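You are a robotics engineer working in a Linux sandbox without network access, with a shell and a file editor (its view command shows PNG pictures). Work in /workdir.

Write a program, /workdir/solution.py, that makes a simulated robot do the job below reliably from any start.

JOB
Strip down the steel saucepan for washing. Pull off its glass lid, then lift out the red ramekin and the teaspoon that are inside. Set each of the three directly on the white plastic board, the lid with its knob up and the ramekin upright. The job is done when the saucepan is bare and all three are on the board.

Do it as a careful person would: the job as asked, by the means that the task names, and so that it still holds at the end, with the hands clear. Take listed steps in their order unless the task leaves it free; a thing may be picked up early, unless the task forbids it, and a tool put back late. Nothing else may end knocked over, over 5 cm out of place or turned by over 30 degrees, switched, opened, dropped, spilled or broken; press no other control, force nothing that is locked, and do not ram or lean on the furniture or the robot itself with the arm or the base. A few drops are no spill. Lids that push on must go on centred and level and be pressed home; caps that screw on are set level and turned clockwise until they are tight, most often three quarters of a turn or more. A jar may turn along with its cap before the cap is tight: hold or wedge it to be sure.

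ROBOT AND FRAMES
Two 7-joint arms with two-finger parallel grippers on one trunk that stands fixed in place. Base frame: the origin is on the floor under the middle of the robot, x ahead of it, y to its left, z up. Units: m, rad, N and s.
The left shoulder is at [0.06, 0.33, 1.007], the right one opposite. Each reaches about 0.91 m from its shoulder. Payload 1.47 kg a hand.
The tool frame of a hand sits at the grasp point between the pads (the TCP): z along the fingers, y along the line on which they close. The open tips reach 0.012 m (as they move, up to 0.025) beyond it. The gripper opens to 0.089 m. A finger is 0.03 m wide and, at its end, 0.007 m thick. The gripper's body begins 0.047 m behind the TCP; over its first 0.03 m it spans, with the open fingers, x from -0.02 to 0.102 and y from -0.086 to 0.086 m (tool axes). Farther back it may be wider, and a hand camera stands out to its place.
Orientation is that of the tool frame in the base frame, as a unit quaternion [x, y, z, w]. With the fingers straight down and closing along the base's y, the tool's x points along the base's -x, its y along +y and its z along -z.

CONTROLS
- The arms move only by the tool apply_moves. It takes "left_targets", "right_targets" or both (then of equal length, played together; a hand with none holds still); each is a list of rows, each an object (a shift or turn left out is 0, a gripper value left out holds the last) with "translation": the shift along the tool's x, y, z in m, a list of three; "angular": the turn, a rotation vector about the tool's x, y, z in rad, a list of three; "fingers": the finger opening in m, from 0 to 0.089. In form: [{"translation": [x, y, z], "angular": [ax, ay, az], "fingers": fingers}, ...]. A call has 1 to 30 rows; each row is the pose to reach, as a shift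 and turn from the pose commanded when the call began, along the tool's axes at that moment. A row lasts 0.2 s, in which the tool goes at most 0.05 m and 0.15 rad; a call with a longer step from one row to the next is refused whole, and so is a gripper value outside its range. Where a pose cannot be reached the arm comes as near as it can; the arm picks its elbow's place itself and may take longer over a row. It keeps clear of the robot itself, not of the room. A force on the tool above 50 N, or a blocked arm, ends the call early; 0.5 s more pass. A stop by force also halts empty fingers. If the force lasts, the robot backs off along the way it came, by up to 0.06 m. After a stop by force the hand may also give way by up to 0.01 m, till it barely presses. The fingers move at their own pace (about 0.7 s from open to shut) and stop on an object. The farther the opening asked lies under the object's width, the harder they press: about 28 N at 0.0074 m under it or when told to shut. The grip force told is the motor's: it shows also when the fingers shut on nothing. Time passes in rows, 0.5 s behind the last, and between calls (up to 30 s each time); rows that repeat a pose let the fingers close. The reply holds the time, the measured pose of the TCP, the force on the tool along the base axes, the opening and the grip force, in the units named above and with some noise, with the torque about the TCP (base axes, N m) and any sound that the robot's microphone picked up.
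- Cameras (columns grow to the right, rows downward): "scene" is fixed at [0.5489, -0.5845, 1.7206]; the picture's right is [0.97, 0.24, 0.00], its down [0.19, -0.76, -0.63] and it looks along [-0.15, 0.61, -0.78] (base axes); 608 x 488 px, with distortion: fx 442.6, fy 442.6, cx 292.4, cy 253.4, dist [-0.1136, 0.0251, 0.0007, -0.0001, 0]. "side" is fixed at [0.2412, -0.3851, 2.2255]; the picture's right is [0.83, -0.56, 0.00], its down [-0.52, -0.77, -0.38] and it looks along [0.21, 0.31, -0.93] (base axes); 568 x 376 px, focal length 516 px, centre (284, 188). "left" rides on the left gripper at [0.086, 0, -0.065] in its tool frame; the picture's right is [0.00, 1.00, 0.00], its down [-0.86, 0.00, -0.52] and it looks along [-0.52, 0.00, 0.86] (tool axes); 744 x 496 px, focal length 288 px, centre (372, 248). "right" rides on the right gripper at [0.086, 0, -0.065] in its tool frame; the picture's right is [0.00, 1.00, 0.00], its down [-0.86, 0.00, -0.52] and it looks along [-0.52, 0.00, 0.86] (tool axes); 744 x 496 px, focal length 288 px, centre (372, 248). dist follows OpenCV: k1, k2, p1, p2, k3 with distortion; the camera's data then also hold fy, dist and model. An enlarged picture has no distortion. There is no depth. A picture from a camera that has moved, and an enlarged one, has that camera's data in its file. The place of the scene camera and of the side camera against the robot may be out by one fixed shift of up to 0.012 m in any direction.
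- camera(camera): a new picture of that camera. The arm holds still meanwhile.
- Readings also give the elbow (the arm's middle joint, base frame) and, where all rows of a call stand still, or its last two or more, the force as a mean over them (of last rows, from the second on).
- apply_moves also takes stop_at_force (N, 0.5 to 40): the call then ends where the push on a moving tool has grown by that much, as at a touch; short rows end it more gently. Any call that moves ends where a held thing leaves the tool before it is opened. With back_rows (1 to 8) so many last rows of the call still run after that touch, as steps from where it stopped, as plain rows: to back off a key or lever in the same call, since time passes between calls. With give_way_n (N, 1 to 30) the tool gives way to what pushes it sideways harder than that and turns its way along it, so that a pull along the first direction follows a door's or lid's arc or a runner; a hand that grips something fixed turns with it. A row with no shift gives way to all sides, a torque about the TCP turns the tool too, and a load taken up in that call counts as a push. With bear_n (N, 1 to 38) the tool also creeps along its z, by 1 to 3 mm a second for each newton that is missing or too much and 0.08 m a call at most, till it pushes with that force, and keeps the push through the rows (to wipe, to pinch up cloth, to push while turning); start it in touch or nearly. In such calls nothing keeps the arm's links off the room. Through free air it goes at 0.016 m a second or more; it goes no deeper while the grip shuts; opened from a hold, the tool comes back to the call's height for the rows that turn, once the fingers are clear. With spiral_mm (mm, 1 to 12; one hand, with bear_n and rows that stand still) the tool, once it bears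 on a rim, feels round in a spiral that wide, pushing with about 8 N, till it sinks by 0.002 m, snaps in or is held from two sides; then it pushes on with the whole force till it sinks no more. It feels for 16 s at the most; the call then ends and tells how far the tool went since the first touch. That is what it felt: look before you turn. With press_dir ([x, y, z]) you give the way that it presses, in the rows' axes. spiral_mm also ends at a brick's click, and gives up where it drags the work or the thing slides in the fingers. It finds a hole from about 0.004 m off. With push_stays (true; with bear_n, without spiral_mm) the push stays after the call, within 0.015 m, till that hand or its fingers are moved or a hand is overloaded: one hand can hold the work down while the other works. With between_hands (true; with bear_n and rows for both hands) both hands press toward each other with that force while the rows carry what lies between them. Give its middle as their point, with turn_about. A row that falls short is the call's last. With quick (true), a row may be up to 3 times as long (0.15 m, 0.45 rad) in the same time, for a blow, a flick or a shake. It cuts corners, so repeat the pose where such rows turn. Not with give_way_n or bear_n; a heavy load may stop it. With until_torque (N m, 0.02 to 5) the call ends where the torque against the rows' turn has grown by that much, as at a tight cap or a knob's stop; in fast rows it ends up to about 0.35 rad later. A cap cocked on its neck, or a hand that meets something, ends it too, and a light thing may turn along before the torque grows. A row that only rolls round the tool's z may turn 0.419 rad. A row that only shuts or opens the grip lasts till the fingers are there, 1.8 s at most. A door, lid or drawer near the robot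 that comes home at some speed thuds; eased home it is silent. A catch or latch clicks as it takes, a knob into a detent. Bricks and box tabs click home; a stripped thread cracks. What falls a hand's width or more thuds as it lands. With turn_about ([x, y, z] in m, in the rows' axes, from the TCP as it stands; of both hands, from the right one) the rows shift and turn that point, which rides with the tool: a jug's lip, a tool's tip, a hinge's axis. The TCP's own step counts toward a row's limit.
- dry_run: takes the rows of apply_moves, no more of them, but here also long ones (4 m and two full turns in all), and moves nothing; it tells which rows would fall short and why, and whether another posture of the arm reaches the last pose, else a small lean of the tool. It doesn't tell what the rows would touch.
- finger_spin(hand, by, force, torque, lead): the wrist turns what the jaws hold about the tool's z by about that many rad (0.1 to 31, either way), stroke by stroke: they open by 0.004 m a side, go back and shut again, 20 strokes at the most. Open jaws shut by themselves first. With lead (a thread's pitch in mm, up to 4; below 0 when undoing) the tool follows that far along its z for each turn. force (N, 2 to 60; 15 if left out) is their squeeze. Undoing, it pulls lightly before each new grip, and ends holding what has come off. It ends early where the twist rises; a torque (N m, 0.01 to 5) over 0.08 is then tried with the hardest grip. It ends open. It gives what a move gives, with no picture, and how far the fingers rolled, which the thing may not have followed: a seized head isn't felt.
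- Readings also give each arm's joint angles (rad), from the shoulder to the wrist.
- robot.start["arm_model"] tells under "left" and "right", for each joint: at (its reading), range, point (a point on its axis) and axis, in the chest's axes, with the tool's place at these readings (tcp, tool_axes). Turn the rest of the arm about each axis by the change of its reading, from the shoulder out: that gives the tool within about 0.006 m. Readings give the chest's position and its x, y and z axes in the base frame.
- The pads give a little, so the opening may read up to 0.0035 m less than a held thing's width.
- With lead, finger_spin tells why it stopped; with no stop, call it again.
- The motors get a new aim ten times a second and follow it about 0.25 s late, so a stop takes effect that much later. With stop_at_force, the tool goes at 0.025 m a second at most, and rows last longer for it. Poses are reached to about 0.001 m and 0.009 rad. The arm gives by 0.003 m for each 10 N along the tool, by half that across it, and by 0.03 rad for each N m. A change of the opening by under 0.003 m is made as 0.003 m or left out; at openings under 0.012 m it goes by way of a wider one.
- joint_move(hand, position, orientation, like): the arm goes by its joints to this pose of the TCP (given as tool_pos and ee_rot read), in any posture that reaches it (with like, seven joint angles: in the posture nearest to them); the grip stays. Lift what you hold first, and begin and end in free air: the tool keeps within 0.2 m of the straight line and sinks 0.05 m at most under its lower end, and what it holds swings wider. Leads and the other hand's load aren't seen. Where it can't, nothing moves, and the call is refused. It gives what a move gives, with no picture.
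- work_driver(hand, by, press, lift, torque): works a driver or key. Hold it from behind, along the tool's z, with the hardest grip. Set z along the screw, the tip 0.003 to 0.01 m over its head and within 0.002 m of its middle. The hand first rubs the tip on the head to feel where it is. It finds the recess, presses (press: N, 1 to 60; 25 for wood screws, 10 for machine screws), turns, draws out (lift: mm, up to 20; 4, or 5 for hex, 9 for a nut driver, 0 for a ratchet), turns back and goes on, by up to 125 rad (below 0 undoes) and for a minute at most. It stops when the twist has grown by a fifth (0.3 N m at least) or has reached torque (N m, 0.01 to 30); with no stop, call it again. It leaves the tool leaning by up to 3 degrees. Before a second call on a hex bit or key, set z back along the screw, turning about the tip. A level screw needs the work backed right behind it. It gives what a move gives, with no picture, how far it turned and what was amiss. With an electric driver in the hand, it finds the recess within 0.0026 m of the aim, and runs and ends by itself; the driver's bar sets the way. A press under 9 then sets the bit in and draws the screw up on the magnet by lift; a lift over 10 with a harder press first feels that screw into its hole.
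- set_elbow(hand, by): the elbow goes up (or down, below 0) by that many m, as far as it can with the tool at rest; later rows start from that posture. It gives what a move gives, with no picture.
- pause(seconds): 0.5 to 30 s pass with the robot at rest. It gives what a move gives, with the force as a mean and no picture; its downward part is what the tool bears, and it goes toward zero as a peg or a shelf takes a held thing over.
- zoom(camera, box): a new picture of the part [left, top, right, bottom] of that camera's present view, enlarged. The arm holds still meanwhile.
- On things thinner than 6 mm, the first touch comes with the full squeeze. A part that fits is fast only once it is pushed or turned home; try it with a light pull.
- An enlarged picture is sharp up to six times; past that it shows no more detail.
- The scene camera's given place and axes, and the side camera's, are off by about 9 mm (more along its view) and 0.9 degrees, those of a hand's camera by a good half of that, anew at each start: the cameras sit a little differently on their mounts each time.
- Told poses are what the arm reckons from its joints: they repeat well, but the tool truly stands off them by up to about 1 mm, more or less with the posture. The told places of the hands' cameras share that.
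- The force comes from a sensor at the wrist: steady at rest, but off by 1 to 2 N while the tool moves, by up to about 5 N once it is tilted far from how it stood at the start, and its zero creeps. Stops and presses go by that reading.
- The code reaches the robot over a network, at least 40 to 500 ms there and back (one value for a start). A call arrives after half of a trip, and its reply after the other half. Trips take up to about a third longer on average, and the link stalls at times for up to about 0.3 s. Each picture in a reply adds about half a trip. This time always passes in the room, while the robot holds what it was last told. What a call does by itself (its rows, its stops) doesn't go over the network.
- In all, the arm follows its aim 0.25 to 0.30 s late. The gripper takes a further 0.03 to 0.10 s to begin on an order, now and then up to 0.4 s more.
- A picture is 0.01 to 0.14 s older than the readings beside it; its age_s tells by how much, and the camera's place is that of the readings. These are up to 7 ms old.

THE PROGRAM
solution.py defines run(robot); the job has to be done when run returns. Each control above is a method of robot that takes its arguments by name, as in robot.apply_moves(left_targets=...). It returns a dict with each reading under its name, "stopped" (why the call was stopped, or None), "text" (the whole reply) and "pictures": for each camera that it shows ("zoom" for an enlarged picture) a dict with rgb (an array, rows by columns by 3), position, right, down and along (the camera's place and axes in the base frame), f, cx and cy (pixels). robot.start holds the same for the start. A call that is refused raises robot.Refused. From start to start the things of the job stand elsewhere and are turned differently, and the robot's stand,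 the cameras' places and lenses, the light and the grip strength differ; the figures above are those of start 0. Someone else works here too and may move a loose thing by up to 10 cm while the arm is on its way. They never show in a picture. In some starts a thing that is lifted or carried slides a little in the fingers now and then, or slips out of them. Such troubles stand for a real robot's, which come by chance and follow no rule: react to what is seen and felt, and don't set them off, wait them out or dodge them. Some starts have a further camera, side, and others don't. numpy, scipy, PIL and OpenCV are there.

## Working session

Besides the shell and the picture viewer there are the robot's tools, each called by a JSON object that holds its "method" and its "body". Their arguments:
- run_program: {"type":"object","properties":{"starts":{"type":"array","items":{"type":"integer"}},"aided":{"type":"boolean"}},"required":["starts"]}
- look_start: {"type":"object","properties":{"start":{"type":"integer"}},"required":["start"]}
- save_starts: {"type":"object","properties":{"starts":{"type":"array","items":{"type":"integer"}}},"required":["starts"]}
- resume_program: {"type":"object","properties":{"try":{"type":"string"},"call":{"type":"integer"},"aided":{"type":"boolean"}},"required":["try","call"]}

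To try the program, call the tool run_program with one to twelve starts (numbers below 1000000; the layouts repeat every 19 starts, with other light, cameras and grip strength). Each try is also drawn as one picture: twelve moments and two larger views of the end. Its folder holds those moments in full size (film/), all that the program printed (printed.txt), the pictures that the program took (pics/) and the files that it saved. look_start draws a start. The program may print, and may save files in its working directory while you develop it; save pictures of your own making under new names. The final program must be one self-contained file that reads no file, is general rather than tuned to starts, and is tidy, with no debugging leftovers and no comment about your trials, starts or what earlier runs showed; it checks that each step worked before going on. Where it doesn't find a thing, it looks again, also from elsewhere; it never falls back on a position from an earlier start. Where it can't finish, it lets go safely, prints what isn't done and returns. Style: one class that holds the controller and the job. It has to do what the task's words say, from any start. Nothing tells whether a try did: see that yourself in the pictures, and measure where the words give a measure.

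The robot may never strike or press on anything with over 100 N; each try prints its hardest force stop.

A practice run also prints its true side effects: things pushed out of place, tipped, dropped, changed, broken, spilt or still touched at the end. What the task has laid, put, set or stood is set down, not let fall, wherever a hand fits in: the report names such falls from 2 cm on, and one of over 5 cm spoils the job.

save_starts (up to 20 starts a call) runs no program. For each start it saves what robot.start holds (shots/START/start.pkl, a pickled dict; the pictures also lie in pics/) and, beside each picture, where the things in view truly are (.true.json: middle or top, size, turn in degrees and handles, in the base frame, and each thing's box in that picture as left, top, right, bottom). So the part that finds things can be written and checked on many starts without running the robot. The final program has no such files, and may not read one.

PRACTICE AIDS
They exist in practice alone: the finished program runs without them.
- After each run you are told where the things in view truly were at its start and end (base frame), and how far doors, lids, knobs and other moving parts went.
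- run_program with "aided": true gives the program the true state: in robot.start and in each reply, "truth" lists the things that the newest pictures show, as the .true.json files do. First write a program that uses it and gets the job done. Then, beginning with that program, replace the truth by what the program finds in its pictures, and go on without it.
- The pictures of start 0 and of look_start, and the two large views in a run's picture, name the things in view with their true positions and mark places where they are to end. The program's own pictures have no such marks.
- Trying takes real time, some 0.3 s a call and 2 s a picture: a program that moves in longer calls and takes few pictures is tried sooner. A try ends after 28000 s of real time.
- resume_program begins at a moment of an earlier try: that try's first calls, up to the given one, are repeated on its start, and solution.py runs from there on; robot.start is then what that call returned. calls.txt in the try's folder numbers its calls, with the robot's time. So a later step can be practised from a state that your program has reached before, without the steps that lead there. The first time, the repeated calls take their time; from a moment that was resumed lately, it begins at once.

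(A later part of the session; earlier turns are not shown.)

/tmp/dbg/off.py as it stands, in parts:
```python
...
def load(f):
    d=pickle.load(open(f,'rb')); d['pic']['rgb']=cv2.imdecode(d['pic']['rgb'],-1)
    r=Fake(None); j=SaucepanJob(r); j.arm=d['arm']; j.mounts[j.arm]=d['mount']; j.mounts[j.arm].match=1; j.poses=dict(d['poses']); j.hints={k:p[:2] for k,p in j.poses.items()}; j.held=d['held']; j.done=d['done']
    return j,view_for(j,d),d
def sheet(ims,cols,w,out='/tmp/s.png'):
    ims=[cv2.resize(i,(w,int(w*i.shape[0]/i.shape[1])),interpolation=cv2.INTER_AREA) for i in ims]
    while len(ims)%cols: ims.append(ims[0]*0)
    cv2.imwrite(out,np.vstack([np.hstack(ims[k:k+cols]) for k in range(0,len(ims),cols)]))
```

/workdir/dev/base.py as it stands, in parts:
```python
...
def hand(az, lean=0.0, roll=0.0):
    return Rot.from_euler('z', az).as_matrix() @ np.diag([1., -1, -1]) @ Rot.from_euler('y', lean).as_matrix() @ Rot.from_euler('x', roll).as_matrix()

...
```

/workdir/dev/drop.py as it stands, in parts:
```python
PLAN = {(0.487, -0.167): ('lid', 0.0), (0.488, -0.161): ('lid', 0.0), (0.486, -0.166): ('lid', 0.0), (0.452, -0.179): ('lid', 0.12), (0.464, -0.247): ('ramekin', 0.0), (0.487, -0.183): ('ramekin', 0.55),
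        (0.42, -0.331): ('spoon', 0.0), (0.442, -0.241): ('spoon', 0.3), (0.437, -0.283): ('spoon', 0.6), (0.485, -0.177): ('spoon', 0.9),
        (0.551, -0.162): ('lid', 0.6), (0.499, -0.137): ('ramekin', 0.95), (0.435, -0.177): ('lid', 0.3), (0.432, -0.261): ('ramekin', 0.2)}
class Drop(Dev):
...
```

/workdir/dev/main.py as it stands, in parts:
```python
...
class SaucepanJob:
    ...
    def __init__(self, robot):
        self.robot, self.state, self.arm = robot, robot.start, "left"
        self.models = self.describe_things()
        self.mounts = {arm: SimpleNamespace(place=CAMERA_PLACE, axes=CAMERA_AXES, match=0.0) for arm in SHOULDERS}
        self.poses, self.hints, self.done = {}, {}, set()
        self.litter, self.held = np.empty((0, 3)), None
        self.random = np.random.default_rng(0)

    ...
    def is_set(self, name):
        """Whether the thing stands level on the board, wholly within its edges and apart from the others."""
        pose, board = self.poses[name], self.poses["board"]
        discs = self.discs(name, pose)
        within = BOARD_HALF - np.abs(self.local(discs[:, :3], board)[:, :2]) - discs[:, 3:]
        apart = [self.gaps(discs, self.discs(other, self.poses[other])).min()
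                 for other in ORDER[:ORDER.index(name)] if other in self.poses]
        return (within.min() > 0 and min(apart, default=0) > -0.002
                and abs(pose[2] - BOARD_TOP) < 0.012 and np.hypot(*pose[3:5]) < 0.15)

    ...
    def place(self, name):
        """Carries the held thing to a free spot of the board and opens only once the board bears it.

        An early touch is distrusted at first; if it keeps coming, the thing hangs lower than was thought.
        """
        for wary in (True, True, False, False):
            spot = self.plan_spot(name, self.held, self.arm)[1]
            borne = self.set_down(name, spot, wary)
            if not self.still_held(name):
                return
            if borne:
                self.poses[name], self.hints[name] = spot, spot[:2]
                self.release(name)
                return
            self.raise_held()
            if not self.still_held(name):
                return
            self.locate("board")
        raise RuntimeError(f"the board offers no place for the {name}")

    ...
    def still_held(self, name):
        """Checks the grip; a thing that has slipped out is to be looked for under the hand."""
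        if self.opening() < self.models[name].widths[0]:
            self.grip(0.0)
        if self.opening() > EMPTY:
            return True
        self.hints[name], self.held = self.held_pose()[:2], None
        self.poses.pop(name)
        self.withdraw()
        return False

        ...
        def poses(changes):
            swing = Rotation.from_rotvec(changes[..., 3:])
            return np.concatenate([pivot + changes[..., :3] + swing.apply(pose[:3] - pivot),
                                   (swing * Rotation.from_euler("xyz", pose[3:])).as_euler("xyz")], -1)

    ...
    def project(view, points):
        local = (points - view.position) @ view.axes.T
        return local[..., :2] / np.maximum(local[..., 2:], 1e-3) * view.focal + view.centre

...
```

```bash
cd /workdir; grep -n "EVENT\|grasp\|spot" runs/024_start3/log.txt | cut -c1-170; n=$(grep -n "EVENT stop" runs/024_start3/log.txt | head -1 | cut -d: -f1); sed -n "$((n-14)),$((n+8))p" runs/024_start3/log.txt | cut -c1-330
```

```text
16:  12.0 #9 grasp lid left [-10.  38.  -0.] [-0.0067  0.0011  0.0627] reach 0.226 clear 0.034
17:  12.0 #9 spot lid left reach 0.078 [ 0.534  -0.1694  0.9115  0.      0.     -1.4332] on board [-0.044  -0.0167] 0.3s
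18:  12.0 #9 grasp lid left [-6. 38.  0.] [-0.0067  0.0007  0.0627] reach 0.222 clear 0.033
31:  23.8 #18 spot lid left reach 0.069 [ 0.5298 -0.1984  0.9115  0.      0.     -0.0181] on board [-0.0425  0.0126] 0.3s
59:  50.1 #33 grasp ramekin left [-67.  17.  -6.] [-0.037  -0.0085  0.0508] reach 0.128 clear 0.011
60:  50.1 #33 spot ramekin left reach 0.078 [ 0.3807 -0.2367  0.9115  0.      0.     -0.0138] on board [0.1024 0.0653] 0.3s
61:  50.1 #33 grasp ramekin left [-85.  18.  -8.] [-0.0372  0.0043  0.0506] reach 0.093 clear 0.011
74:  65.5 #42 spot ramekin left reach 0.081 [ 0.3812 -0.2367  0.9115  0.      0.      0.664 ] on board [0.102  0.0653] 0.3s
78:  71.9 #45 EVENT DROP ramekin 0.55 w 0.000
89:  78.9 #51 EVENT litter 5
98:  83.0 #55 grasp ramekin right [38. 18. -0.] [ 0.0191 -0.0359  0.0509] reach 0.225 clear 0.048
99:  83.0 #55 spot ramekin right reach 0.202 [ 0.3805 -0.2357  0.9115  0.      0.     -0.2619] on board [0.1023 0.0646] 0.3s
100:  83.0 #55 EVENT arm switch
106:  89.2 #58 grasp ramekin right [39. 18.  0.] [ 0.0196 -0.0356  0.0509] reach 0.223 clear 0.043
119: 102.3 #67 spot ramekin right reach 0.210 [ 0.3806 -0.2368  0.9115  0.      0.     -0.6828] on board [0.1022 0.0657] 0.3s
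149: 127.0 #82 grasp spoon left [92. 15. 13.] [ 0.0058 -0.0054  0.0305] reach 0.050 clear 0.007
150: 127.0 #82 spot spoon left reach 0.086 [ 0.4016 -0.0936  0.9115  0.      0.      0.0413] on board [ 0.0913 -0.084 ] 0.2s
158: 135.4 #85 grasp spoon left [92. 15. 14.] [ 0.0036 -0.0057  0.0305] reach 0.050 clear 0.007
173: 158.6 #96 EVENT stop:d pose is now the measured one
177: 162.9 #99 EVENT pick failed spoon
193: 169.9 #104 grasp spoon left [92. 18. 16.] [ 0.0015 -0.0065  0.0299] reach 0.051 clear 0.010
194: 169.9 #104 spot spoon left reach 0.087 [ 0.4052 -0.0894  0.9115  0.      0.      0.0357] on board [ 0.0916 -0.0841] 0.3s
195: 169.9 #104 grasp spoon left [92. 19. 14.] [ 0.0044 -0.0057  0.03  ] reach 0.052 clear 0.011
210: 194.5 #115 spot spoon left reach 0.095 [ 0.4054 -0.0897  0.9115  0.      0.      0.0408] on board [ 0.0914 -0.0838] 0.3s
 141.5 #86    apply l 19 [0.5392, 0.2528, 1.0597] F [0.4, -0.6, 0.4] w 0.0887 q [-0.1, 0.3, 0.5, 1.4, -0.3, 1.8, 2.0]  
 141.5 #87 snap 23 approach_spoon cal 0.98
 141.5 #87 follow spoon True match 0.53 [0.5319 0.2519 0.905  0.     0.     1.6109] err [-1  4  0]
 141.5 #87 detect spoon True score 0.58 [0.5322 0.2552 0.905 ]
 143.8 #88    apply l 1 [0.5364, 0.2558, 1.0596] F [0.0, -0.4, 0.3] w 0.0218 q [-0.2, 0.3, 0.5, 1.4, -0.3, 1.8, 2.0]  
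 145.0 #89    apply l 3 [0.5364, 0.2558, 1.0597] F [0.0, -0.3, 0.2] w 0.0218 q [-0.2, 0.3, 0.5, 1.4, -0.3, 1.8, 2.0]  
 149.8 #90    apply l 20 [0.5384, 0.2565, 0.9616] F [0.3, -0.1, 0.9] w 0.0218 q [-0.2, 0.3, 0.5, 1.6, -0.3, 1.5, 2.0]  
 149.8 #91 snap 24 approach_spoon_late cal 0.98
 149.8 #91 follow spoon True match 0.48 [0.532  0.2493 0.905  0.     0.     1.5935] err [-1  1  0]
 150.8 #92    apply l 1 [0.5376, 0.2523, 0.9606] F [0.0, -0.3, 0.1] w 0.0218 q [-0.2, 0.3, 0.5, 1.6, -0.3, 1.5, 2.0]  
 154.5 #93    apply l 19 [0.5376, 0.253, 0.9361] F [-0.5, -0.4, 1.2] w 0.0218 q [-0.2, 0.4, 0.5, 1.7, -0.3, 1.5, 2.0] row 15 (left hand): the force on the tool changed 
 155.8 #94    apply l 7 [0.5381, 0.2532, 0.9362] F [-0.5, -0.4, 1.4] w 0.0211 q [-0.2, 0.4, 0.5, 1.7, -0.3, 1.5, 2.0] row 3 (left hand): the force on the tool changed  
 157.2 #95    apply l 3 [0.5371, 0.253, 0.9361] F [0.2, -0.7, 0.2] w 0.0065 q [-0.2, 0.4, 0.5, 1.7, -0.3, 1.5, 2.0]  
 158.6 #96    apply l 6 [0.5376, 0.2533, 1.0082] F [0.2, -0.4, 0.0] w 0.0 q [-0.2, 0.3, 0.5, 1.5, -0.3, 1.7, 2.0] row 4 (left hand): the held thing left the tool;  
 158.6 #96 EVENT stop:d pose is now the measured one
 159.8 #97    apply l 3 [0.5376, 0.2532, 1.0083] F [0.2, -0.3, 0.2] w 0.0 q [-0.2, 0.3, 0.5, 1.5, -0.3, 1.7, 2.0]  
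 161.1 #98    apply l 3 [0.537, 0.2532, 1.0597] F [0.0, -0.4, -0.2] w 0.0 q [-0.1, 0.3, 0.5, 1.4, -0.3, 1.8, 2.0]  
 162.9 #99    apply l 2 [0.5001, 0.2585, 1.1292] F [0.1, -0.4, 0.1] w 0.0 q [-0.1, 0.2, 0.5, 1.3, -0.3, 2.0, 1.9]  
 162.9 #99 EVENT pick failed spoon
 165.9 #100    joint l 0 [0.4404, -0.1312, 1.1691] F [-0.6, 1.0, 0.4] w 0.0 q [0.7, 0.0, 0.2, 1.7, -0.0, 0.9, 0.0]  
 167.7 #101    apply l 3 [0.4408, -0.1311, 1.1694] F [-0.8, 0.4, 0.7] w 0.0884 q [0.7, 0.0, 0.2, 1.7, -0.0, 0.9, -0.0]  
 167.7 #102 snap 25 look_board cal 0.98
 167.7 #102 follow board True match 0.99 [ 0.4887 -0.1816  0.9     0.      0.      3.0491] err [2 1 0]
```

```bash
cd /workdir; python3 - <<'E'
s=open('dev/main.py').read()
def rep(a,b):
    global s
    assert s.count(a)==1,a; s=s.replace(a,b)
rep('self.poses, self.hints, self.done = {}, {}, set()','self.poses, self.hints, self.done, self.fallen = {}, {}, set(), set()')
rep('''        """Whether the thing stands level on the board, wholly within its edges and apart from the others."""
''','''        """Whether the thing was set down and stands level on the board, wholly within its edges and apart from the others."""
''')
rep('''        return (within.min() > 0 and min(apart''','''        return (name not in self.fallen and within.min() > 0 and min(apart''')
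rep('''                self.poses[name], self.hints[name] = spot, spot[:2]
''','''                self.poses[name], self.hints[name] = spot, spot[:2]
                self.fallen.discard(name)
''')
rep('''        self.poses.pop(name)
''','''        self.poses.pop(name)
        self.fallen.add(name)
''')
rep('''        """Checks the grip; a thing that has slipped out is to be looked for under the hand."""''',
    '''        """Checks the grip; a thing that has slipped out is to be looked for under the hand and taken anew."""''')
open('dev/main.py','w').write(s)
d=open('dev/drop.py').read()
d=d.replace("(0.551, -0.162): ('lid', 0.6)","(0.551, -0.162): ('lid', 0.97)").replace("(0.437, -0.283): ('spoon', 0.6)","(0.437, -0.283): ('spoon', 1.0)")
open('dev/drop.py','w').write(d)
E
cat dev/main.py dev/wrap.py dev/drop.py > solution.py; for i in 0 1 2 3 4 5 6 7; do head -1 runs/022_start$i/printed.txt >/dev/null; echo $i $(tail -1 runs/022_start$i/printed.txt); done; for i in 0 8 9 10; do echo $i $(tail -1 runs/023_start$i/printed.txt); done
```

```text
0 t 145.0 []
1 t 220.3 ['DROP lid 0.12 w 0.000', 'pick failed spoon']
2 t 190.4 ['thud', 'DROP ramekin 0.0 w 0.000']
3 t 270.7 ['thud', 'DROP ramekin 0.55 w 0.000', 'pick failed ramekin', 'pick failed ramekin', 'pick failed ramekin', 'stop:d pose is now the measured one', 'pick failed spoon', 'stop:d pose is now the measured one', 'pick failed spoon']
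4 t 261.9 ['stop:d pose is now the measured one', 'pick failed spoon', 'thud', 'DROP spoon 0.0 w 0.000', 'pick failed spoon']
5 t 190.6 ['DROP spoon 0.3 w 0.000']
6 t 214.4 ['pick failed spoon', 'DROP spoon 0.6 w 0.000']
7 t 295.6 ['pick failed spoon', 'stop:d pose is now the measured one', 'pick failed spoon', 'DROP spoon 0.9 w 0.000', 'arm switch', 'pick failed spoon', 'stop:d pose is now the measured one', 'pick failed spoon']
0 t 169.5 ['DROP lid 0.0 w 0.000']
8 t 246.5 ['DROP lid 0.6 w 0.000', 'arm switch', 'stop:d pose is now the measured one', 'pick failed spoon']
9 t 190.1 ['DROP ramekin 0.95 w 0.000', 'litter 4', 'arm switch']
10 t 164.6 ['DROP lid 0.3 w 0.000']
```

{"method": "run_program", "body": {"starts": [9,8,6], "aided": true}}

```text
start 9: the program ran to its end; ended at 258 s after 146 calls; force stops 0; side effects: none; picture: runs/025_start9/film.png
truly, at the start (base frame, m): saucepan lid middle [0.563, 0.3, 1.015], turned -90.0 degrees; plastic board middle [0.499, -0.137, 0.906], turned 179.0 degrees; ramekin middle [0.588, 0.3, 0.928], turned -90.0 degrees; teaspoon middle [0.533, 0.298, 0.912], turned -89.0 degrees; saucepan middle [0.563, 0.217, 0.949], turned -90.0 degrees
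truly, at the end (base frame, m): saucepan lid middle [0.541, -0.148, 0.941], turned -133.0 degrees; plastic board middle [0.499, -0.137, 0.906], turned 179.0 degrees; ramekin middle [0.376, -0.067, 0.934], turned -38.0 degrees; teaspoon middle [0.381, -0.188, 0.918], turned 58.0 degrees; wire clamp bow middle [0.792, -0.017, 1.021], slid to 0.0015 (shut 0.0, open 0.009); wooden jar lid middle [0.8, -0.05, 1.021], turned to -0.0 degrees (shut 0.0, open 125.0); heap of mustard middle [0.745, -0.107, 0.927]; wire clamp loop middle [0.792, -0.018, 1.005], turned to -0.5 degrees (shut 0.0, open 235.0); little mustard dish middle [0.744, -0.107, 0.918], turned -96.0 degrees; wire clamp lever middle [0.791, -0.013, 0.982], turned to -0.0 degrees (shut 0.0, open 155.0); clip-top mustard jar middle [0.8, -0.049, 0.957], turned -76.0 degrees; utensil drawer middle [0.556, -0.15, 0.768], slid to 0.0 (shut 0.0, open 0.34); frankfurter sausage middle [0.8, -0.153, 0.927]; hot dog bun middle [0.806, -0.16, 0.931]; saucepan middle [0.562, 0.217, 0.949], turned -90.0 degrees
truly, parts that move: cutlery drawer slides from 0 (shut) to 340 (open) mm: 0 at the start, 0 to 0 on the way, 0 at the end; wooden jar lid turns from 0 (shut) to 125 (open) degrees: -0 at the start, -0 to -0 on the way, -0 at the end; utensil drawer slides from 0 (shut) to 340 (open) mm: 0 at the start, 0 to 0 on the way, 0 at the end; wire clamp bow slides from 0 (shut) to 9 (open) mm: 1.5 at the start, 1.5 to 1.5 on the way, 1.5 at the end; wire clamp loop turns from 0 (shut) to 235 (open) degrees: -0.5 at the start, -0.5 to -0.5 on the way, -0.5 at the end; wire clamp lever turns from 0 (shut) to 155 (open) degrees: -0 at the start, -0 to -0 on the way, -0 at the end; hob power key slides from 0 (shut) to 2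 (open) mm: -0 at the start, -0 to -0 on the way, -0 at the end
Done: the saucepan is bare, and lid, ramekin and teaspoon are on the board.
t 258.2 ['DROP ramekin 0.95 w 0.000', 'litter 5', 'arm switch', 'stop:d pose is now the measured one', 'pick failed spoon', 'stop:d pose is now the measured one', 'pick failed spoon']

start 8: the program ran to its end; ended at 203 s after 107 calls; force stops 0; side effects: saucepan lid was dropped, not set down; saucepan lid was let fall 9 cm into its place; picture: runs/025_start8/film.png
truly, at the start (base frame, m): saucepan lid middle [0.612, 0.25, 1.015], turned -90.0 degrees; plastic board middle [0.551, -0.162, 0.906], turned -178.0 degrees; ramekin middle [0.637, 0.25, 0.928], turned -90.0 degrees; teaspoon middle [0.583, 0.248, 0.912], turned -89.0 degrees
truly, at the end (base frame, m): saucepan lid middle [0.597, -0.181, 0.941], turned -33.0 degrees; plastic board middle [0.551, -0.162, 0.906], turned -178.0 degrees; ramekin middle [0.453, -0.229, 0.934], turned 171.0 degrees; teaspoon middle [0.459, -0.079, 0.918], turned -171.0 degrees; wire clamp bow middle [0.842, -0.067, 1.021], slid to 0.0015 (shut 0.0, open 0.009); wooden jar lid middle [0.85, -0.1, 1.021], turned to -0.0 degrees (shut 0.0, open 125.0); wire clamp loop middle [0.842, -0.068, 1.005], turned to -0.5 degrees (shut 0.0, open 235.0); heap of mustard middle [0.795, -0.156, 0.927]; wire clamp lever middle [0.841, -0.063, 0.982], turned to -0.0 degrees (shut 0.0, open 155.0); little mustard dish middle [0.795, -0.157, 0.918], turned -95.0 degrees; clip-top mustard jar middle [0.85, -0.099, 0.957], turned -76.0 degrees; saucepan middle [0.612, 0.167, 0.949], turned -90.0 degrees; utensil drawer middle [0.606, -0.2, 0.768], slid to 0.0 (shut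 0.0, open 0.34); frankfurter sausage middle [0.85, -0.203, 0.927]; hot dog bun middle [0.856, -0.21, 0.931]
truly, parts that move: cutlery drawer slides from 0 (shut) to 340 (open) mm: 0 at the start, 0 to 0 on the way, 0 at the end; wire clamp bow slides from 0 (shut) to 9 (open) mm: 1.5 at the start, 1.5 to 1.5 on the way, 1.5 at the end; wooden jar lid turns from 0 (shut) to 125 (open) degrees: -0 at the start, -0 to -0 on the way, -0 at the end; wire clamp lever turns from 0 (shut) to 155 (open) degrees: -0 at the start, -0 to -0 on the way, -0 at the end; utensil drawer slides from 0 (shut) to 340 (open) mm: 0 at the start, 0 to 0 on the way, 0 at the end; wire clamp loop turns from 0 (shut) to 235 (open) degrees: -0.5 at the start, -0.5 to -0.5 on the way, -0.5 at the end
Done: the saucepan is bare, and lid, ramekin and teaspoon are on the board.
t 202.6 ['thud', 'DROP lid 0.97 w 0.000', 'arm switch']

start 6: the program ran to its end; ended at 338 s after 200 calls; force stops 0; side effects: teaspoon tipped; teaspoon was dropped, not set down; teaspoon was let fall 11 cm into its place; picture: runs/025_start6/film.png
truly, at the start (base frame, m): saucepan lid middle [0.512, 0.2, 1.015], turned -90.0 degrees; plastic board middle [0.437, -0.283, 0.906], turned 172.0 degrees; ramekin middle [0.537, 0.2, 0.928], turned -90.0 degrees; teaspoon middle [0.483, 0.198, 0.912], turned -89.0 degrees; saucepan middle [0.512, 0.117, 0.949], turned -90.0 degrees; wire clamp bow middle [0.742, -0.117, 1.021], slid to 0.0015 (shut 0.0, open 0.009); wooden jar lid middle [0.75, -0.15, 1.021], turned to -0.0 degrees (shut 0.0, open 125.0); heap of mustard middle [0.695, -0.206, 0.927]; little mustard dish middle [0.695, -0.207, 0.918], turned -92.0 degrees; wire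 clamp lever middle [0.741, -0.113, 0.982], turned to -0.0 degrees (shut 0.0, open 155.0)
truly, at the end (base frame, m): saucepan lid middle [0.48, -0.305, 0.941], turned -120.0 degrees; plastic board middle [0.437, -0.283, 0.906], turned 171.0 degrees; ramekin middle [0.329, -0.33, 0.934], turned -100.0 degrees; teaspoon middle [0.48, 0.059, 0.908], turned -53.0 degrees; wooden jar lid middle [0.75, -0.15, 1.021], turned to -0.0 degrees (shut 0.0, open 125.0); wire clamp bow middle [0.742, -0.117, 1.021], slid to 0.0015 (shut 0.0, open 0.009); heap of mustard middle [0.695, -0.206, 0.927]; wire clamp loop middle [0.742, -0.118, 1.005], turned to -0.5 degrees (shut 0.0, open 235.0); little mustard dish middle [0.695, -0.207, 0.918], turned -95.0 degrees; wire clamp lever middle [0.741, -0.113, 0.982], turned to -0.0 degrees (shut 0.0, open 155.0); frankfurter sausage middle [0.75, -0.253, 0.927]; hot dog bun middle [0.756, -0.26, 0.931]; clip-top mustard jar middle [0.75, -0.149, 0.957], turned -76.0 degrees; burlap cloth middle [0.764, -0.171, 0.901], its own corners [[0.567, -0.064, 0.901], [0.717, -0.391, 0.901], [0.962, -0.278, 0.901], [0.815, 0.05, 0.901]], 100% lying open; silicone turner middle [0.747, -0.515, 0.908], turned -180.0 degrees; hob power key middle [0.687, -0.645, 0.952], slid to -0.0 (shut 0.0, open 0.002)
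truly, parts that move: wire clamp bow slides from 0 (shut) to 9 (open) mm: 1.5 at the start, 1.5 to 1.5 on the way, 1.5 at the end; wooden jar lid turns from 0 (shut) to 125 (open) degrees: -0 at the start, -0 to -0 on the way, -0 at the end; wire clamp lever turns from 0 (shut) to 155 (open) degrees: -0 at the start, -0 to -0 on the way, -0 at the end; cutlery drawer slides from 0 (shut) to 340 (open) mm: 0 at the start, 0 to 0 on the way, 0 at the end; utensil drawer slides from 0 (shut) to 340 (open) mm: 0 at the start, 0 to 0 on the way, 0 at the end; wire clamp loop turns from 0 (shut) to 235 (open) degrees: -0.5 at the start, -0.5 to -0.5 on the way, -0.5 at the end; hob power key slides from 0 (shut) to 2 (open) mm: -0 at the start, -0 to -0 on the way, -0 at the end
Cannot go on: the spoon is nowhere to be seen.
Not done, not seen on the board: spoon.
t 337.5 ['stop:d pose is now the measured one', 'pick failed spoon', 'stop:d pose is now the measured one', 'thud', 'DROP spoon 1.0 w 0.000', 'pick failed spoon', 'pick failed spoon', 'pick failed spoon']
```

```bash
cd /workdir; n=$(grep -n "EVENT DROP" runs/025_start8/log.txt | head -1 | cut -d: -f1); sed -n "$((n-4)),$((n+62))p" runs/025_start8/log.txt | cut -c1-150 | grep -v snap
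```

```text
  33.0 #19    apply l 17 [0.5947, -0.1656, 1.081] F [-0.3, -0.5, -2.7] w 0.0407 q [0.6, 0.6, 0.4, 1.2, -0.8, 1.0, 1.1]  
  34.6 #20    apply l 3 [0.5949, -0.1655, 1.0813] F [-0.4, -0.3, 0.1] w 0.0528 q [0.6, 0.6, 0.4, 1.2, -0.8, 1.0, 1.1]  ['heard: thud']
  34.6 #20 EVENT thud
  36.5 #21    apply l 3 [0.595, -0.1655, 1.0813] F [-0.5, -0.3, 0.2] w 0.0 q [0.6, 0.6, 0.4, 1.2, -0.8, 1.0, 1.1]  
  36.5 #21 EVENT DROP lid 0.97 w 0.000
  37.9 #22    apply l 3 [0.595, -0.1655, 1.0813] F [-0.3, -0.2, 0.2] w 0.0 q [0.6, 0.6, 0.4, 1.2, -0.8, 1.0, 1.1]  
  39.1 #23    apply l 2 [0.5947, -0.1655, 1.1112] F [0.0, -0.6, 0.1] w 0.0 q [0.6, 0.6, 0.4, 1.1, -0.7, 1.1, 1.0]  
  40.3 #24    apply l 2 [0.5523, -0.126, 1.127] F [0.2, -0.3, -0.6] w 0.0 q [0.6, 0.3, 0.4, 1.4, -0.7, 1.0, 1.0]  
  42.5 #25    joint l 0 [0.5011, -0.112, 1.1699] F [-0.3, -0.2, -0.2] w 0.0 q [0.8, 0.1, 0.0, 1.5, -0.0, 0.9, 0.0]  
  44.6 #26    apply l 3 [0.501, -0.1122, 1.1699] F [-0.3, -0.3, -0.1] w 0.0889 q [0.8, 0.1, 0.0, 1.5, -0.0, 0.9, 0.0]  
  44.6 #27 follow board True match 0.98 [ 0.5495 -0.1608  0.9     0.      0.      0.0208] err [-2  1  0]
  44.6 #27 detect board True score 0.93 [ 0.5508 -0.1618  0.9   ]
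  46.3 #28    joint l 0 [0.5501, -0.1186, 1.1496] F [-0.2, -0.8, 0.0] w 0.0889 q [0.7, 0.3, -0.0, 1.4, 0.0, 0.9, -0.0]  
  46.3 #29 follow lid True match 0.80 [ 0.5999 -0.1663  0.9106  0.      0.      0.    ] err [-4  1  0]
  46.3 #29 detect lid True score 0.71 [ 0.6    -0.1661  0.9115]
  46.3 #29 grasp lid right [13. 38.  0.] [-0.0066 -0.0015  0.0627] reach 0.219 clear 0.103
  46.3 #29 spot lid right reach 0.150 [ 0.5913 -0.1742  0.9115  0.      0.     -0.698 ] on board [ 0.0416 -0.0143] 0.4s
  46.3 #29 EVENT arm switch
  50.4 #30    joint l 0 [0.3296, 0.5799, 1.2473] F [0.2, -0.4, 0.0] w 0.0889 q [-1.0, -0.5, -0.0, 1.9, 0.4, 1.5, -1.0]  
  53.7 #31    joint r 0 [0.5331, -0.1875, 1.1503] F [0.0, -0.2, 0.0] w 0.0889 q [0.3, -0.3, 0.0, 2.1, 0.0, 0.9, -0.0]  
  53.7 #32 follow lid True match 0.76 [ 0.6054 -0.1669  0.9124  0.      0.      0.    ] err [1 0 1]
  53.7 #32 detect lid True score 0.69 [ 0.6059 -0.1663  0.9115]
  53.7 #32 grasp lid right [14. 38.  0.] [-0.0065 -0.0016  0.0627] reach 0.222 clear 0.103
  56.5 #33    apply r 3 [0.5987, -0.1672, 1.0599] F [-0.3, 0.0, 0.2] w 0.0889 q [0.2, -0.1, 0.0, 2.2, -0.1, 0.4, 0.1]  
  56.5 #34 follow lid True match 0.80 [ 0.6045 -0.1672  0.9115  0.      0.      0.    ] err [1 0 0]
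  56.5 #34 detect lid True score 0.66 [ 0.6054 -0.1669  0.9115]
  58.7 #35    apply r 1 [0.5978, -0.1688, 1.0602] F [0.0, -0.1, 0.2] w 0.0699 q [0.2, -0.1, 0.1, 2.2, -0.1, 0.4, 0.1]  
  60.1 #36    apply r 3 [0.5978, -0.1688, 1.0602] F [0.0, 0.2, 0.0] w 0.0699 q [0.2, -0.1, 0.1, 2.2, -0.1, 0.4, 0.1]  
  63.2 #37    apply r 11 [0.5979, -0.1694, 1.009] F [-0.3, 0.4, 0.2] w 0.0699 q [0.2, -0.1, 0.1, 2.3, -0.1, 0.3, 0.1]  
  63.2 #38 follow lid True match 0.82 [ 0.6046 -0.1674  0.9114  0.      0.      0.    ] err [1 0 0]
  65.8 #39    apply r 7 [0.5977, -0.1691, 0.9737] F [-0.2, 0.1, 0.1] w 0.0699 q [0.2, -0.0, 0.1, 2.3, -0.1, 0.2, 0.2]  
  67.7 #40    apply r 3 [0.5978, -0.1689, 0.9745] F [-0.1, 0.0, 0.2] w 0.0407 q [0.2, -0.0, 0.1, 2.3, -0.2, 0.2, 0.2]  
  69.7 #41    apply r 6 [0.5977, -0.1687, 1.0815] F [-0.3, 0.3, -2.9] w 0.0407 q [0.2, -0.2, 0.1, 2.2, -0.1, 0.5, 0.1]  
  69.7 #41 spot lid right reach 0.132 [ 0.5966 -0.1795  0.9115  0.      0.      0.9812] on board [ 0.0467 -0.0197] 0.4s
  73.0 #42    apply r 10 [0.5943, -0.1864, 1.0818] F [-0.5, 0.1, -2.9] w 0.0407 q [0.3, 0.0, -0.3, 1.8, 0.7, 1.1, -1.4]  
  73.0 #43 hold lid match 0.94 shift [-0. -0. -0.] tilt 0.8 true 0 [1. 0.]
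  73.0 #43 board moved False match 0.85
  77.7 #44    apply r 15 [0.5944, -0.185, 1.0096] F [-0.2, 0.1, -2.9] w 0.0407 q [0.3, 0.1, -0.3, 2.0, 0.8, 1.0, -1.6]  
  77.7 #45 hold lid match 0.93 shift [-0.  0. -0.] tilt 0.1 true 0 [ 0. -0.]
  79.7 #46    apply r 1 [0.5946, -0.1847, 1.0101] F [-0.2, -0.1, -2.8] w 0.0407 q [0.3, 0.1, -0.3, 2.0, 0.8, 1.0, -1.6]  
  84.7 #47    apply r 28 [0.5953, -0.1859, 0.9746] F [-0.7, 0.1, -1.2] w 0.0407 q [0.3, 0.1, -0.3, 2.0, 0.8, 0.9, -1.6] row 21 (right hand): the force
  86.0 #48    apply r 10 [0.5953, -0.1862, 0.9744] F [0.2, 0.1, -1.4] w 0.0407 q [0.3, 0.1, -0.3, 2.0, 0.8, 0.9, -1.6] row 3 (right hand): the force o
  86.0 #48 set_down lid True [ 0.5974 -0.1806  0.9112 -0.002   0.0002  0.9772]
  87.8 #49    apply r 3 [0.595, -0.1862, 0.9744] F [-0.3, 0.0, 0.2] w 0.0737 q [0.3, 0.1, -0.3, 2.0, 0.8, 0.9, -1.6]  
  89.6 #50    apply r 5 [0.5947, -0.1859, 1.0598] F [-0.4, 0.0, -0.1] w 0.0737 q [0.3, 0.0, -0.3, 1.9, 0.7, 1.0, -1.5]  
  91.1 #51    apply r 3 [0.5525, -0.198, 1.1286] F [-0.1, 0.2, 0.1] w 0.0737 q [0.3, -0.1, -0.3, 1.9, 0.6, 1.2, -1.4]  
  93.6 #52    joint r 0 [0.4839, -0.1842, 1.1705] F [0.2, -0.2, 0.3] w 0.0737 q [0.3, -0.5, 0.0, 2.1, 0.0, 1.0, -0.0]  
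  95.2 #53    apply r 3 [0.484, -0.1841, 1.1706] F [0.0, 0.0, 0.1] w 0.0889 q [0.3, -0.5, 0.0, 2.1, 0.0, 1.0, -0.0]  
  95.2 #54 follow board True match 0.99 [ 0.554  -0.1611  0.9     0.      0.      0.0292] err [3 1 0]
  95.2 #54 detect board True score 0.92 [ 0.5535 -0.1608  0.9   ]
  95.2 #54 follow lid True match 0.76 [ 0.5984 -0.1798  0.9126  0.      0.      0.    ] err [1 1 2]
  95.2 #54 detect lid True score 0.69 [ 0.5986 -0.1795  0.9115]
  98.0 #55    joint r 0 [0.5607, 0.2014, 1.12] F [-0.4, -0.7, -0.1] w 0.0889 q [0.8, 0.5, 0.0, 1.1, -0.0, 1.0, 0.0]  
  98.0 #56 follow pan True match 0.32 [0.614  0.2509 0.9    0.     0.     4.5485] err [2 1 0]
  98.0 #56 detect pan True score 0.55 [0.613  0.2498 0.9   ]
  98.0 #56 follow ramekin True match 0.96 [0.6398 0.2512 0.9064 0.     0.     0.    ] err [3 1 1]
  98.0 #56 detect ramekin True score 0.96 [0.6387 0.251  0.905 ]
  98.0 #56 grasp ramekin left [-76.  18.  -7.] [-0.0379 -0.0014  0.0506] reach 0.088 clear 0.011
```

```bash
cd /workdir; n=$(grep -n "EVENT DROP" runs/025_start6/log.txt | head -1 | cut -d: -f1); sed -n "$((n-12)),$((n+110))p" runs/025_start6/log.txt | cut -c1-130 | grep -v "snap\|board\| lid \|ramekin\|joint"
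```

```text
 153.4 #82 follow spoon True match 0.60 [0.4835 0.2061 0.905  0.     0.     1.6141] err [-4  0  0]
 154.5 #83    apply l 1 [0.4881, 0.2093, 0.9606] F [0.9, -0.2, 0.3] w 0.0224 q [-0.2, 0.2, 0.6, 1.8, -0.3, 1.5, 2.1]  
 158.1 #84    apply l 19 [0.4887, 0.2104, 0.9359] F [0.7, -0.2, 0.8] w 0.022 q [-0.2, 0.2, 0.6, 1.9, -0.3, 1.4, 2.2] row 15 (left 
 159.4 #85    apply l 7 [0.4892, 0.2105, 0.9359] F [0.4, -0.3, 1.2] w 0.022 q [-0.2, 0.2, 0.6, 1.9, -0.3, 1.4, 2.2] row 3 (left ha
 160.9 #86    apply l 3 [0.4885, 0.2101, 0.9362] F [2.2, -2.2, 0.5] w 0.0064 q [-0.2, 0.2, 0.6, 1.9, -0.3, 1.4, 2.2]  
 162.8 #87    apply l 6 [0.4886, 0.2111, 1.049] F [1.0, -0.2, -0.4] w 0.0064 q [-0.2, 0.2, 0.6, 1.6, -0.3, 1.7, 2.1]  
 165.4 #88    apply l 17 [0.4223, -0.0042, 1.0506] F [1.1, -0.1, 0.2] w 0.0 q [0.3, 0.5, 0.7, 1.2, -0.3, 1.9, 2.6] row 10 (left ha
 165.4 #88 EVENT stop:d pose is now the measured one
 165.4 #88 EVENT thud
 166.9 #89    apply l 3 [0.4222, -0.0043, 1.0503] F [1.4, -0.4, -0.1] w 0.012 q [0.3, 0.5, 0.7, 1.2, -0.3, 1.9, 2.6]  
 168.4 #90    apply l 3 [0.4222, -0.0043, 1.0503] F [1.3, -0.2, 0.0] w 0.0 q [0.3, 0.5, 0.7, 1.2, -0.3, 1.9, 2.6]  
 168.4 #90 EVENT DROP spoon 1.0 w 0.000
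 169.7 #91    apply l 3 [0.4222, -0.0043, 1.0503] F [1.4, -0.5, -0.2] w 0.0 q [0.3, 0.5, 0.7, 1.2, -0.3, 1.9, 2.6]  
 170.7 #92    apply l 2 [0.4221, -0.0038, 1.0803] F [1.2, -0.3, 0.0] w 0.0 q [0.3, 0.5, 0.7, 1.1, -0.3, 2.0, 2.6]  
 171.8 #93    apply l 2 [0.3932, 0.0221, 1.1288] F [1.5, -0.4, -0.3] w 0.0 q [0.2, 0.4, 0.7, 1.2, -0.2, 2.1, 2.6]  
 177.3 #95    apply l 3 [0.4, -0.2235, 1.1698] F [-0.5, 0.3, -0.3] w 0.0888 q [0.9, 0.2, 0.1, 1.4, -0.0, 1.0, 0.0]  
 179.8 #98 follow spoon True match 0.72 [0.4732 0.0635 0.9    0.     0.     2.0647] err [-8  3  0]
 179.8 #98 detect spoon True score 0.60 [0.4741 0.0608 0.905 ]
 182.2 #100 follow pan True match 0.82 [0.5097 0.2018 0.9    0.     0.     4.731 ] err [1 0 0]
 182.2 #100 detect pan True score 0.64 [0.5074 0.2059 0.9   ]
 182.2 #100 follow spoon True match 0.60 [0.4723 0.0639 0.9    0.     0.     2.0906] err [-9  3  0]
 182.2 #100 detect spoon True score 0.57 [0.4717 0.065  0.905 ]
 182.2 #100 grasp spoon left [-60.  11.  20.] [0.0107 0.0082 0.0302] reach 0.180 clear 0.001
 182.2 #100 grasp spoon left [-60.  21.  21.] [0.0046 0.0084 0.029 ] reach 0.180 clear 0.002
 186.3 #101    apply l 7 [0.4625, 0.0632, 1.06] F [-0.5, -0.2, -0.9] w 0.0888 q [0.5, -0.3, 0.1, 2.3, -0.2, 0.7, -0.2]  
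 186.3 #102 follow spoon True match 0.68 [0.4746 0.0604 0.9    0.     0.     2.0602] err [-6 -1  0]
 186.3 #102 detect spoon True score 0.58 [0.4738 0.0594 0.905 ]
 188.1 #103    apply l 1 [0.4655, 0.0607, 1.06] F [-0.2, -0.1, -0.4] w 0.0216 q [0.5, -0.3, 0.1, 2.3, -0.2, 0.7, -0.2]  
 189.4 #104    apply l 3 [0.4655, 0.0607, 1.06] F [-0.3, 0.0, -0.5] w 0.0216 q [0.5, -0.3, 0.1, 2.3, -0.2, 0.7, -0.2]  
 194.5 #105    apply l 22 [0.4649, 0.0603, 0.9536] F [-0.2, 0.3, -0.4] w 0.0216 q [0.5, -0.2, 0.2, 2.5, -0.4, 0.4, -0.1]  
 194.5 #106 follow spoon True match 0.55 [0.4743 0.0614 0.9    0.     0.     2.0529] err [-7  0  0]
 195.6 #107    apply l 1 [0.4643, 0.0616, 0.9542] F [-0.3, 0.0, -0.4] w 0.0216 q [0.5, -0.2, 0.1, 2.5, -0.4, 0.4, -0.1]  
 198.8 #108    apply l 19 [0.4646, 0.0614, 0.9326] F [-0.4, -0.2, -0.1] w 0.0216 q [0.4, -0.1, 0.2, 2.5, -0.4, 0.3, -0.1] row 13 (
 200.0 #109    apply l 8 [0.4645, 0.0614, 0.9326] F [-0.5, 0.0, -0.2] w 0.0216 q [0.4, -0.1, 0.2, 2.5, -0.4, 0.4, -0.1] row 3 (lef
 201.5 #110    apply l 3 [0.4645, 0.0613, 0.9326] F [-0.4, 0.0, -0.7] w 0.0 q [0.4, -0.1, 0.2, 2.5, -0.4, 0.3, -0.1]  
 202.9 #111    apply l 3 [0.4645, 0.0613, 0.9327] F [-0.6, -0.2, -0.7] w 0.022 q [0.4, -0.1, 0.2, 2.5, -0.4, 0.3, -0.1]  
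 205.0 #112    apply l 7 [0.4649, 0.0624, 1.0603] F [-0.2, -0.3, -0.7] w 0.022 q [0.5, -0.3, 0.1, 2.3, -0.2, 0.7, -0.3]  
 206.2 #113    apply l 2 [0.4321, 0.0822, 1.1287] F [-0.2, 0.2, -0.7] w 0.022 q [0.5, -0.5, 0.1, 2.2, -0.2, 0.9, -0.3]  
 206.2 #113 EVENT pick failed spoon
 209.7 #115    apply l 3 [0.4006, -0.2234, 1.1704] F [-0.6, 0.1, -0.6] w 0.0888 q [1.0, 0.2, -0.0, 1.4, 0.0, 1.0, -0.0]  
 212.9 #118 follow pan True match 0.60 [0.5092 0.2022 0.9    0.     0.     4.7334] err [0 0 0]
 212.9 #118 detect pan True score 0.52 [0.5097 0.2048 0.9   ]
 212.9 #118 detect spoon False score 0.52 [0.4698 0.0659 0.905 ]
 215.4 #120 follow pan True match 0.49 [0.5094 0.2021 0.9    0.     0.     4.7595] err [0 0 0]
 215.4 #120 detect pan True score 0.61 [0.5122 0.2052 0.9   ]
 215.4 #120 follow spoon True match 0.63 [0.4695 0.0681 0.9    0.     0.     2.193 ] err [-11   8   0]
 215.4 #120 detect spoon True score 0.56 [0.4698 0.0659 0.905 ]
 215.4 #120 grasp spoon left [-54.  13.  19.] [0.0018 0.008  0.03  ] reach 0.190 clear 0.005
 215.4 #120 grasp spoon left [-54.  15.  21.] [0.0024 0.0086 0.0296] reach 0.190 clear 0.007
 219.3 #121    apply l 7 [0.4604, 0.0643, 1.0604] F [0.0, -0.2, -1.1] w 0.0888 q [0.5, -0.3, 0.2, 2.2, -0.3, 0.9, -0.1]  
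 219.3 #122 follow spoon True match 0.68 [0.4745 0.0583 0.9    0.     0.     2.1192] err [-6 -2  0]
 219.3 #122 detect spoon True score 0.62 [0.474  0.0591 0.905 ]
 221.3 #123    apply l 2 [0.4607, 0.0649, 1.0895] F [0.1, 0.1, -0.9] w 0.0888 q [0.5, -0.3, 0.2, 2.1, -0.3, 1.0, -0.1]  
 222.4 #124    apply l 2 [0.4285, 0.0848, 1.1291] F [-0.1, -0.2, -1.1] w 0.0888 q [0.5, -0.4, 0.2, 2.1, -0.3, 1.1, -0.1]  
 222.4 #124 EVENT pick failed spoon
 227.9 #128 follow pan True match 0.61 [0.5092 0.202  0.9    0.     0.     4.7343] err [0 0 0]
 227.9 #128 detect pan True score 0.50 [0.5064 0.2021 0.9   ]
 227.9 #128 detect spoon False score 0.53 [0.47   0.0643 0.905 ]
 230.4 #130 follow pan True match 0.83 [0.5096 0.2026 0.9    0.     0.     4.734 ] err [0 1 0]
 230.4 #130 detect pan True score 0.63 [0.5122 0.205  0.9   ]
 230.4 #130 follow spoon True match 0.69 [0.4707 0.066  0.9    0.     0.     2.1767] err [-9  6  0]
 230.4 #130 detect spoon True score 0.56 [0.47   0.0658 0.905 ]
 230.4 #130 grasp spoon left [-55.  17.  23.] [0.0113 0.0092 0.0292] reach 0.188 clear 0.006
 230.4 #130 grasp spoon left [-55.  19.  21.] [0.0058 0.0086 0.0292] reach 0.189 clear 0.004
 235.2 #131    apply l 7 [0.46, 0.0668, 1.0605] F [-0.4, 0.0, -0.5] w 0.0888 q [0.5, -0.3, 0.2, 2.2, -0.3, 0.8, -0.1]  
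 235.2 #132 detect spoon False score 0.55 [0.4722 0.0615 0.905 ]
 235.2 #132 follow spoon True match 0.44 [0.4713 0.0652 0.9    0.     0.     2.157 ] err [-9  5  0]
 237.1 #133    apply l 1 [0.4615, 0.0652, 1.0604] F [-0.4, 0.1, -0.7] w 0.0216 q [0.5, -0.3, 0.1, 2.2, -0.3, 0.8, -0.1]  
 238.4 #134    apply l 3 [0.4615, 0.0653, 1.0606] F [-0.5, 0.0, -0.8] w 0.0216 q [0.5, -0.3, 0.1, 2.2, -0.3, 0.8, -0.1]  
 243.5 #135    apply l 22 [0.4603, 0.0656, 0.9539] F [-0.3, 0.0, -0.6] w 0.0216 q [0.5, -0.2, 0.2, 2.4, -0.4, 0.5, 0.1]  
 243.5 #136 follow spoon True match 0.53 [0.4724 0.0641 0.9    0.     0.     2.1513] err [-8  4  0]
 244.6 #137    apply l 1 [0.4621, 0.0643, 0.9537] F [-0.4, -0.1, -0.5] w 0.0216 q [0.5, -0.2, 0.2, 2.4, -0.4, 0.5, 0.0]  
 247.8 #138    apply l 19 [0.4621, 0.0636, 0.9327] F [-0.3, 0.2, -0.3] w 0.0216 q [0.4, -0.1, 0.2, 2.5, -0.5, 0.4, 0.1] row 13 (le
 249.1 #139    apply l 8 [0.4621, 0.0636, 0.9326] F [-0.4, 0.4, -0.3] w 0.0216 q [0.4, -0.1, 0.2, 2.5, -0.5, 0.4, 0.1] row 3 (left
 250.6 #140    apply l 3 [0.4623, 0.0635, 0.9331] F [0.2, 0.0, 1.0] w 0.0028 q [0.4, -0.1, 0.2, 2.5, -0.5, 0.4, 0.1]  
 252.1 #141    apply l 3 [0.4617, 0.0642, 0.9327] F [-0.6, 0.1, -0.4] w 0.022 q [0.4, -0.1, 0.2, 2.5, -0.5, 0.4, 0.1]  
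 254.2 #142    apply l 7 [0.4622, 0.0647, 1.0594] F [-0.2, -0.1, -0.6] w 0.022 q [0.5, -0.3, 0.2, 2.2, -0.3, 0.8, -0.1]  
 255.2 #143    apply l 2 [0.4305, 0.0858, 1.1292] F [0.4, 0.5, -1.3] w 0.022 q [0.5, -0.4, 0.1, 2.2, -0.2, 1.0, -0.2]  
```

View /workdir/runs/025_start6/film.png

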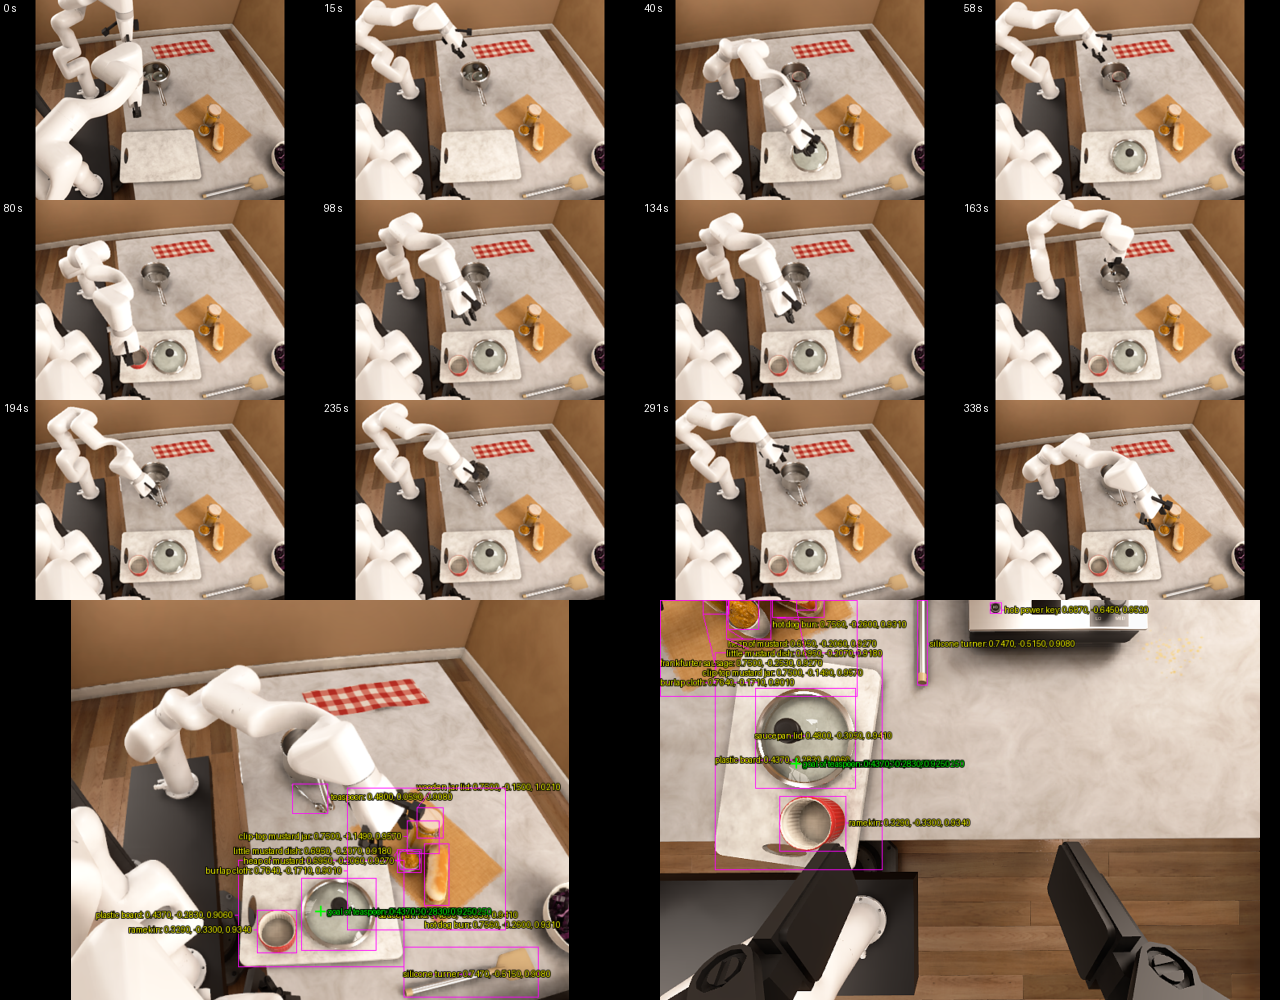

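```bash
cd /workdir; grep -H "held thing left" runs/*/log.txt | sed 's/\/log.txt://; s/runs\///' | awk '{print $1,$2,$6,$7,$8,$9}' | paste - - ; grep -H "held thing left" runs/*/log.txt | grep -o "row [0-9]*" | tr '\n' ' '; ls -d runs/* | wc -l; cat > /tmp/t22.py <<'E'
import sys; sys.path.insert(0,'/workdir/dev')
from off import *
fs=sorted(glob.glob('/workdir/runs/025_start6/*spoon*.pkl'))
ims=[]
for f in fs[3:15]:
    j,v,d=load(f); t=d['truth']['teaspoon']; print(f[-28:], t['centre'], t.get('tilt'), t['foot_top_z'], t['yaw'])
    p=j.project(v,np.array(t['centre'])).astype(int); r=120
    im=cv2.copyMakeBorder(v.rgb.astype(np.uint8),r*3,r*3,r*3,r*3,0)[p[1]+2*r:p[1]+4*r,p[0]+2*r:p[0]+4*r]
    ims.append(im[...,::-1])
sheet(ims,4,300)
E
python3 /tmp/t22.py
```

```text
009_start14 93.9 4 [0.5752, -0.2137, 1.083]	009_start14 210.4 6 [0.5823, -0.0986, 1.0604]
009_start14 553.9 6 [0.4679, -0.0912, 1.0509]	009_start9 163.5 4 [0.4222, -0.2263, 1.0299]
014_start4 132.2 6 [0.4875, 0.2026, 1.0506]	015_start42 132.8 6 [0.4878, 0.2092, 1.0133]
021_start55 68.8 6 [0.5524, 0.2541, 1.0285]	022_start3 176.3 6 [0.5398, 0.2531, 1.0274]
022_start3 211.2 6 [0.5429, 0.2548, 1.05]	022_start4 129.9 6 [0.4903, 0.2018, 1.0285]
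022_start7 142.2 6 [0.559, 0.256, 1.0382]	022_start7 243.6 6 [0.4215, -0.041, 1.0434]
023_start8 178.6 6 [0.568, 0.2373, 1.0507]	024_start3 158.6 6 [0.5376, 0.2533, 1.0082]
025_start6 127.5 6 [0.4894, 0.2033, 1.0324]	025_start6 165.4 17 [0.4223, -0.0042, 1.0506]
025_start9 162.4 6 [0.5378, 0.3017, 1.027]	025_start9 196.7 6 [0.5425, 0.3105, 1.0497]
row 4 row 5 row 5 row 4 row 6 row 5 row 4 row 5 row 6 row 5 row 6 row 6 row 6 row 4 row 6 row 10 row 5 row 6 85
025_start6/19_look_spoon.pkl [0.488, 0.206, 0.912] 13 [0.902, 0.923] -91.0
start6/20_approach_spoon.pkl [0.488, 0.206, 0.912] 13 [0.902, 0.923] -91.0
6/21_approach_spoon_late.pkl [0.488, 0.206, 0.912] 13 [0.902, 0.923] -91.0
025_start6/23_look_spoon.pkl [0.481, 0.061, 0.908] 176 [0.897, 0.919] -63.0
025_start6/24_look_spoon.pkl [0.481, 0.061, 0.908] 176 [0.897, 0.919] -63.0
start6/25_approach_spoon.pkl [0.481, 0.061, 0.908] 176 [0.897, 0.919] -63.0
6/26_approach_spoon_late.pkl [0.481, 0.061, 0.908] 176 [0.897, 0.919] -63.0
025_start6/28_look_spoon.pkl [0.48, 0.06, 0.908] 176 [0.897, 0.919] -59.0
025_start6/29_look_spoon.pkl [0.48, 0.06, 0.908] 176 [0.897, 0.919] -59.0
start6/30_approach_spoon.pkl [0.48, 0.06, 0.908] 176 [0.897, 0.919] -59.0
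025_start6/32_look_spoon.pkl [0.48, 0.06, 0.908] 176 [0.897, 0.919] -59.0
025_start6/33_look_spoon.pkl [0.48, 0.06, 0.908] 176 [0.897, 0.919] -59.0
```

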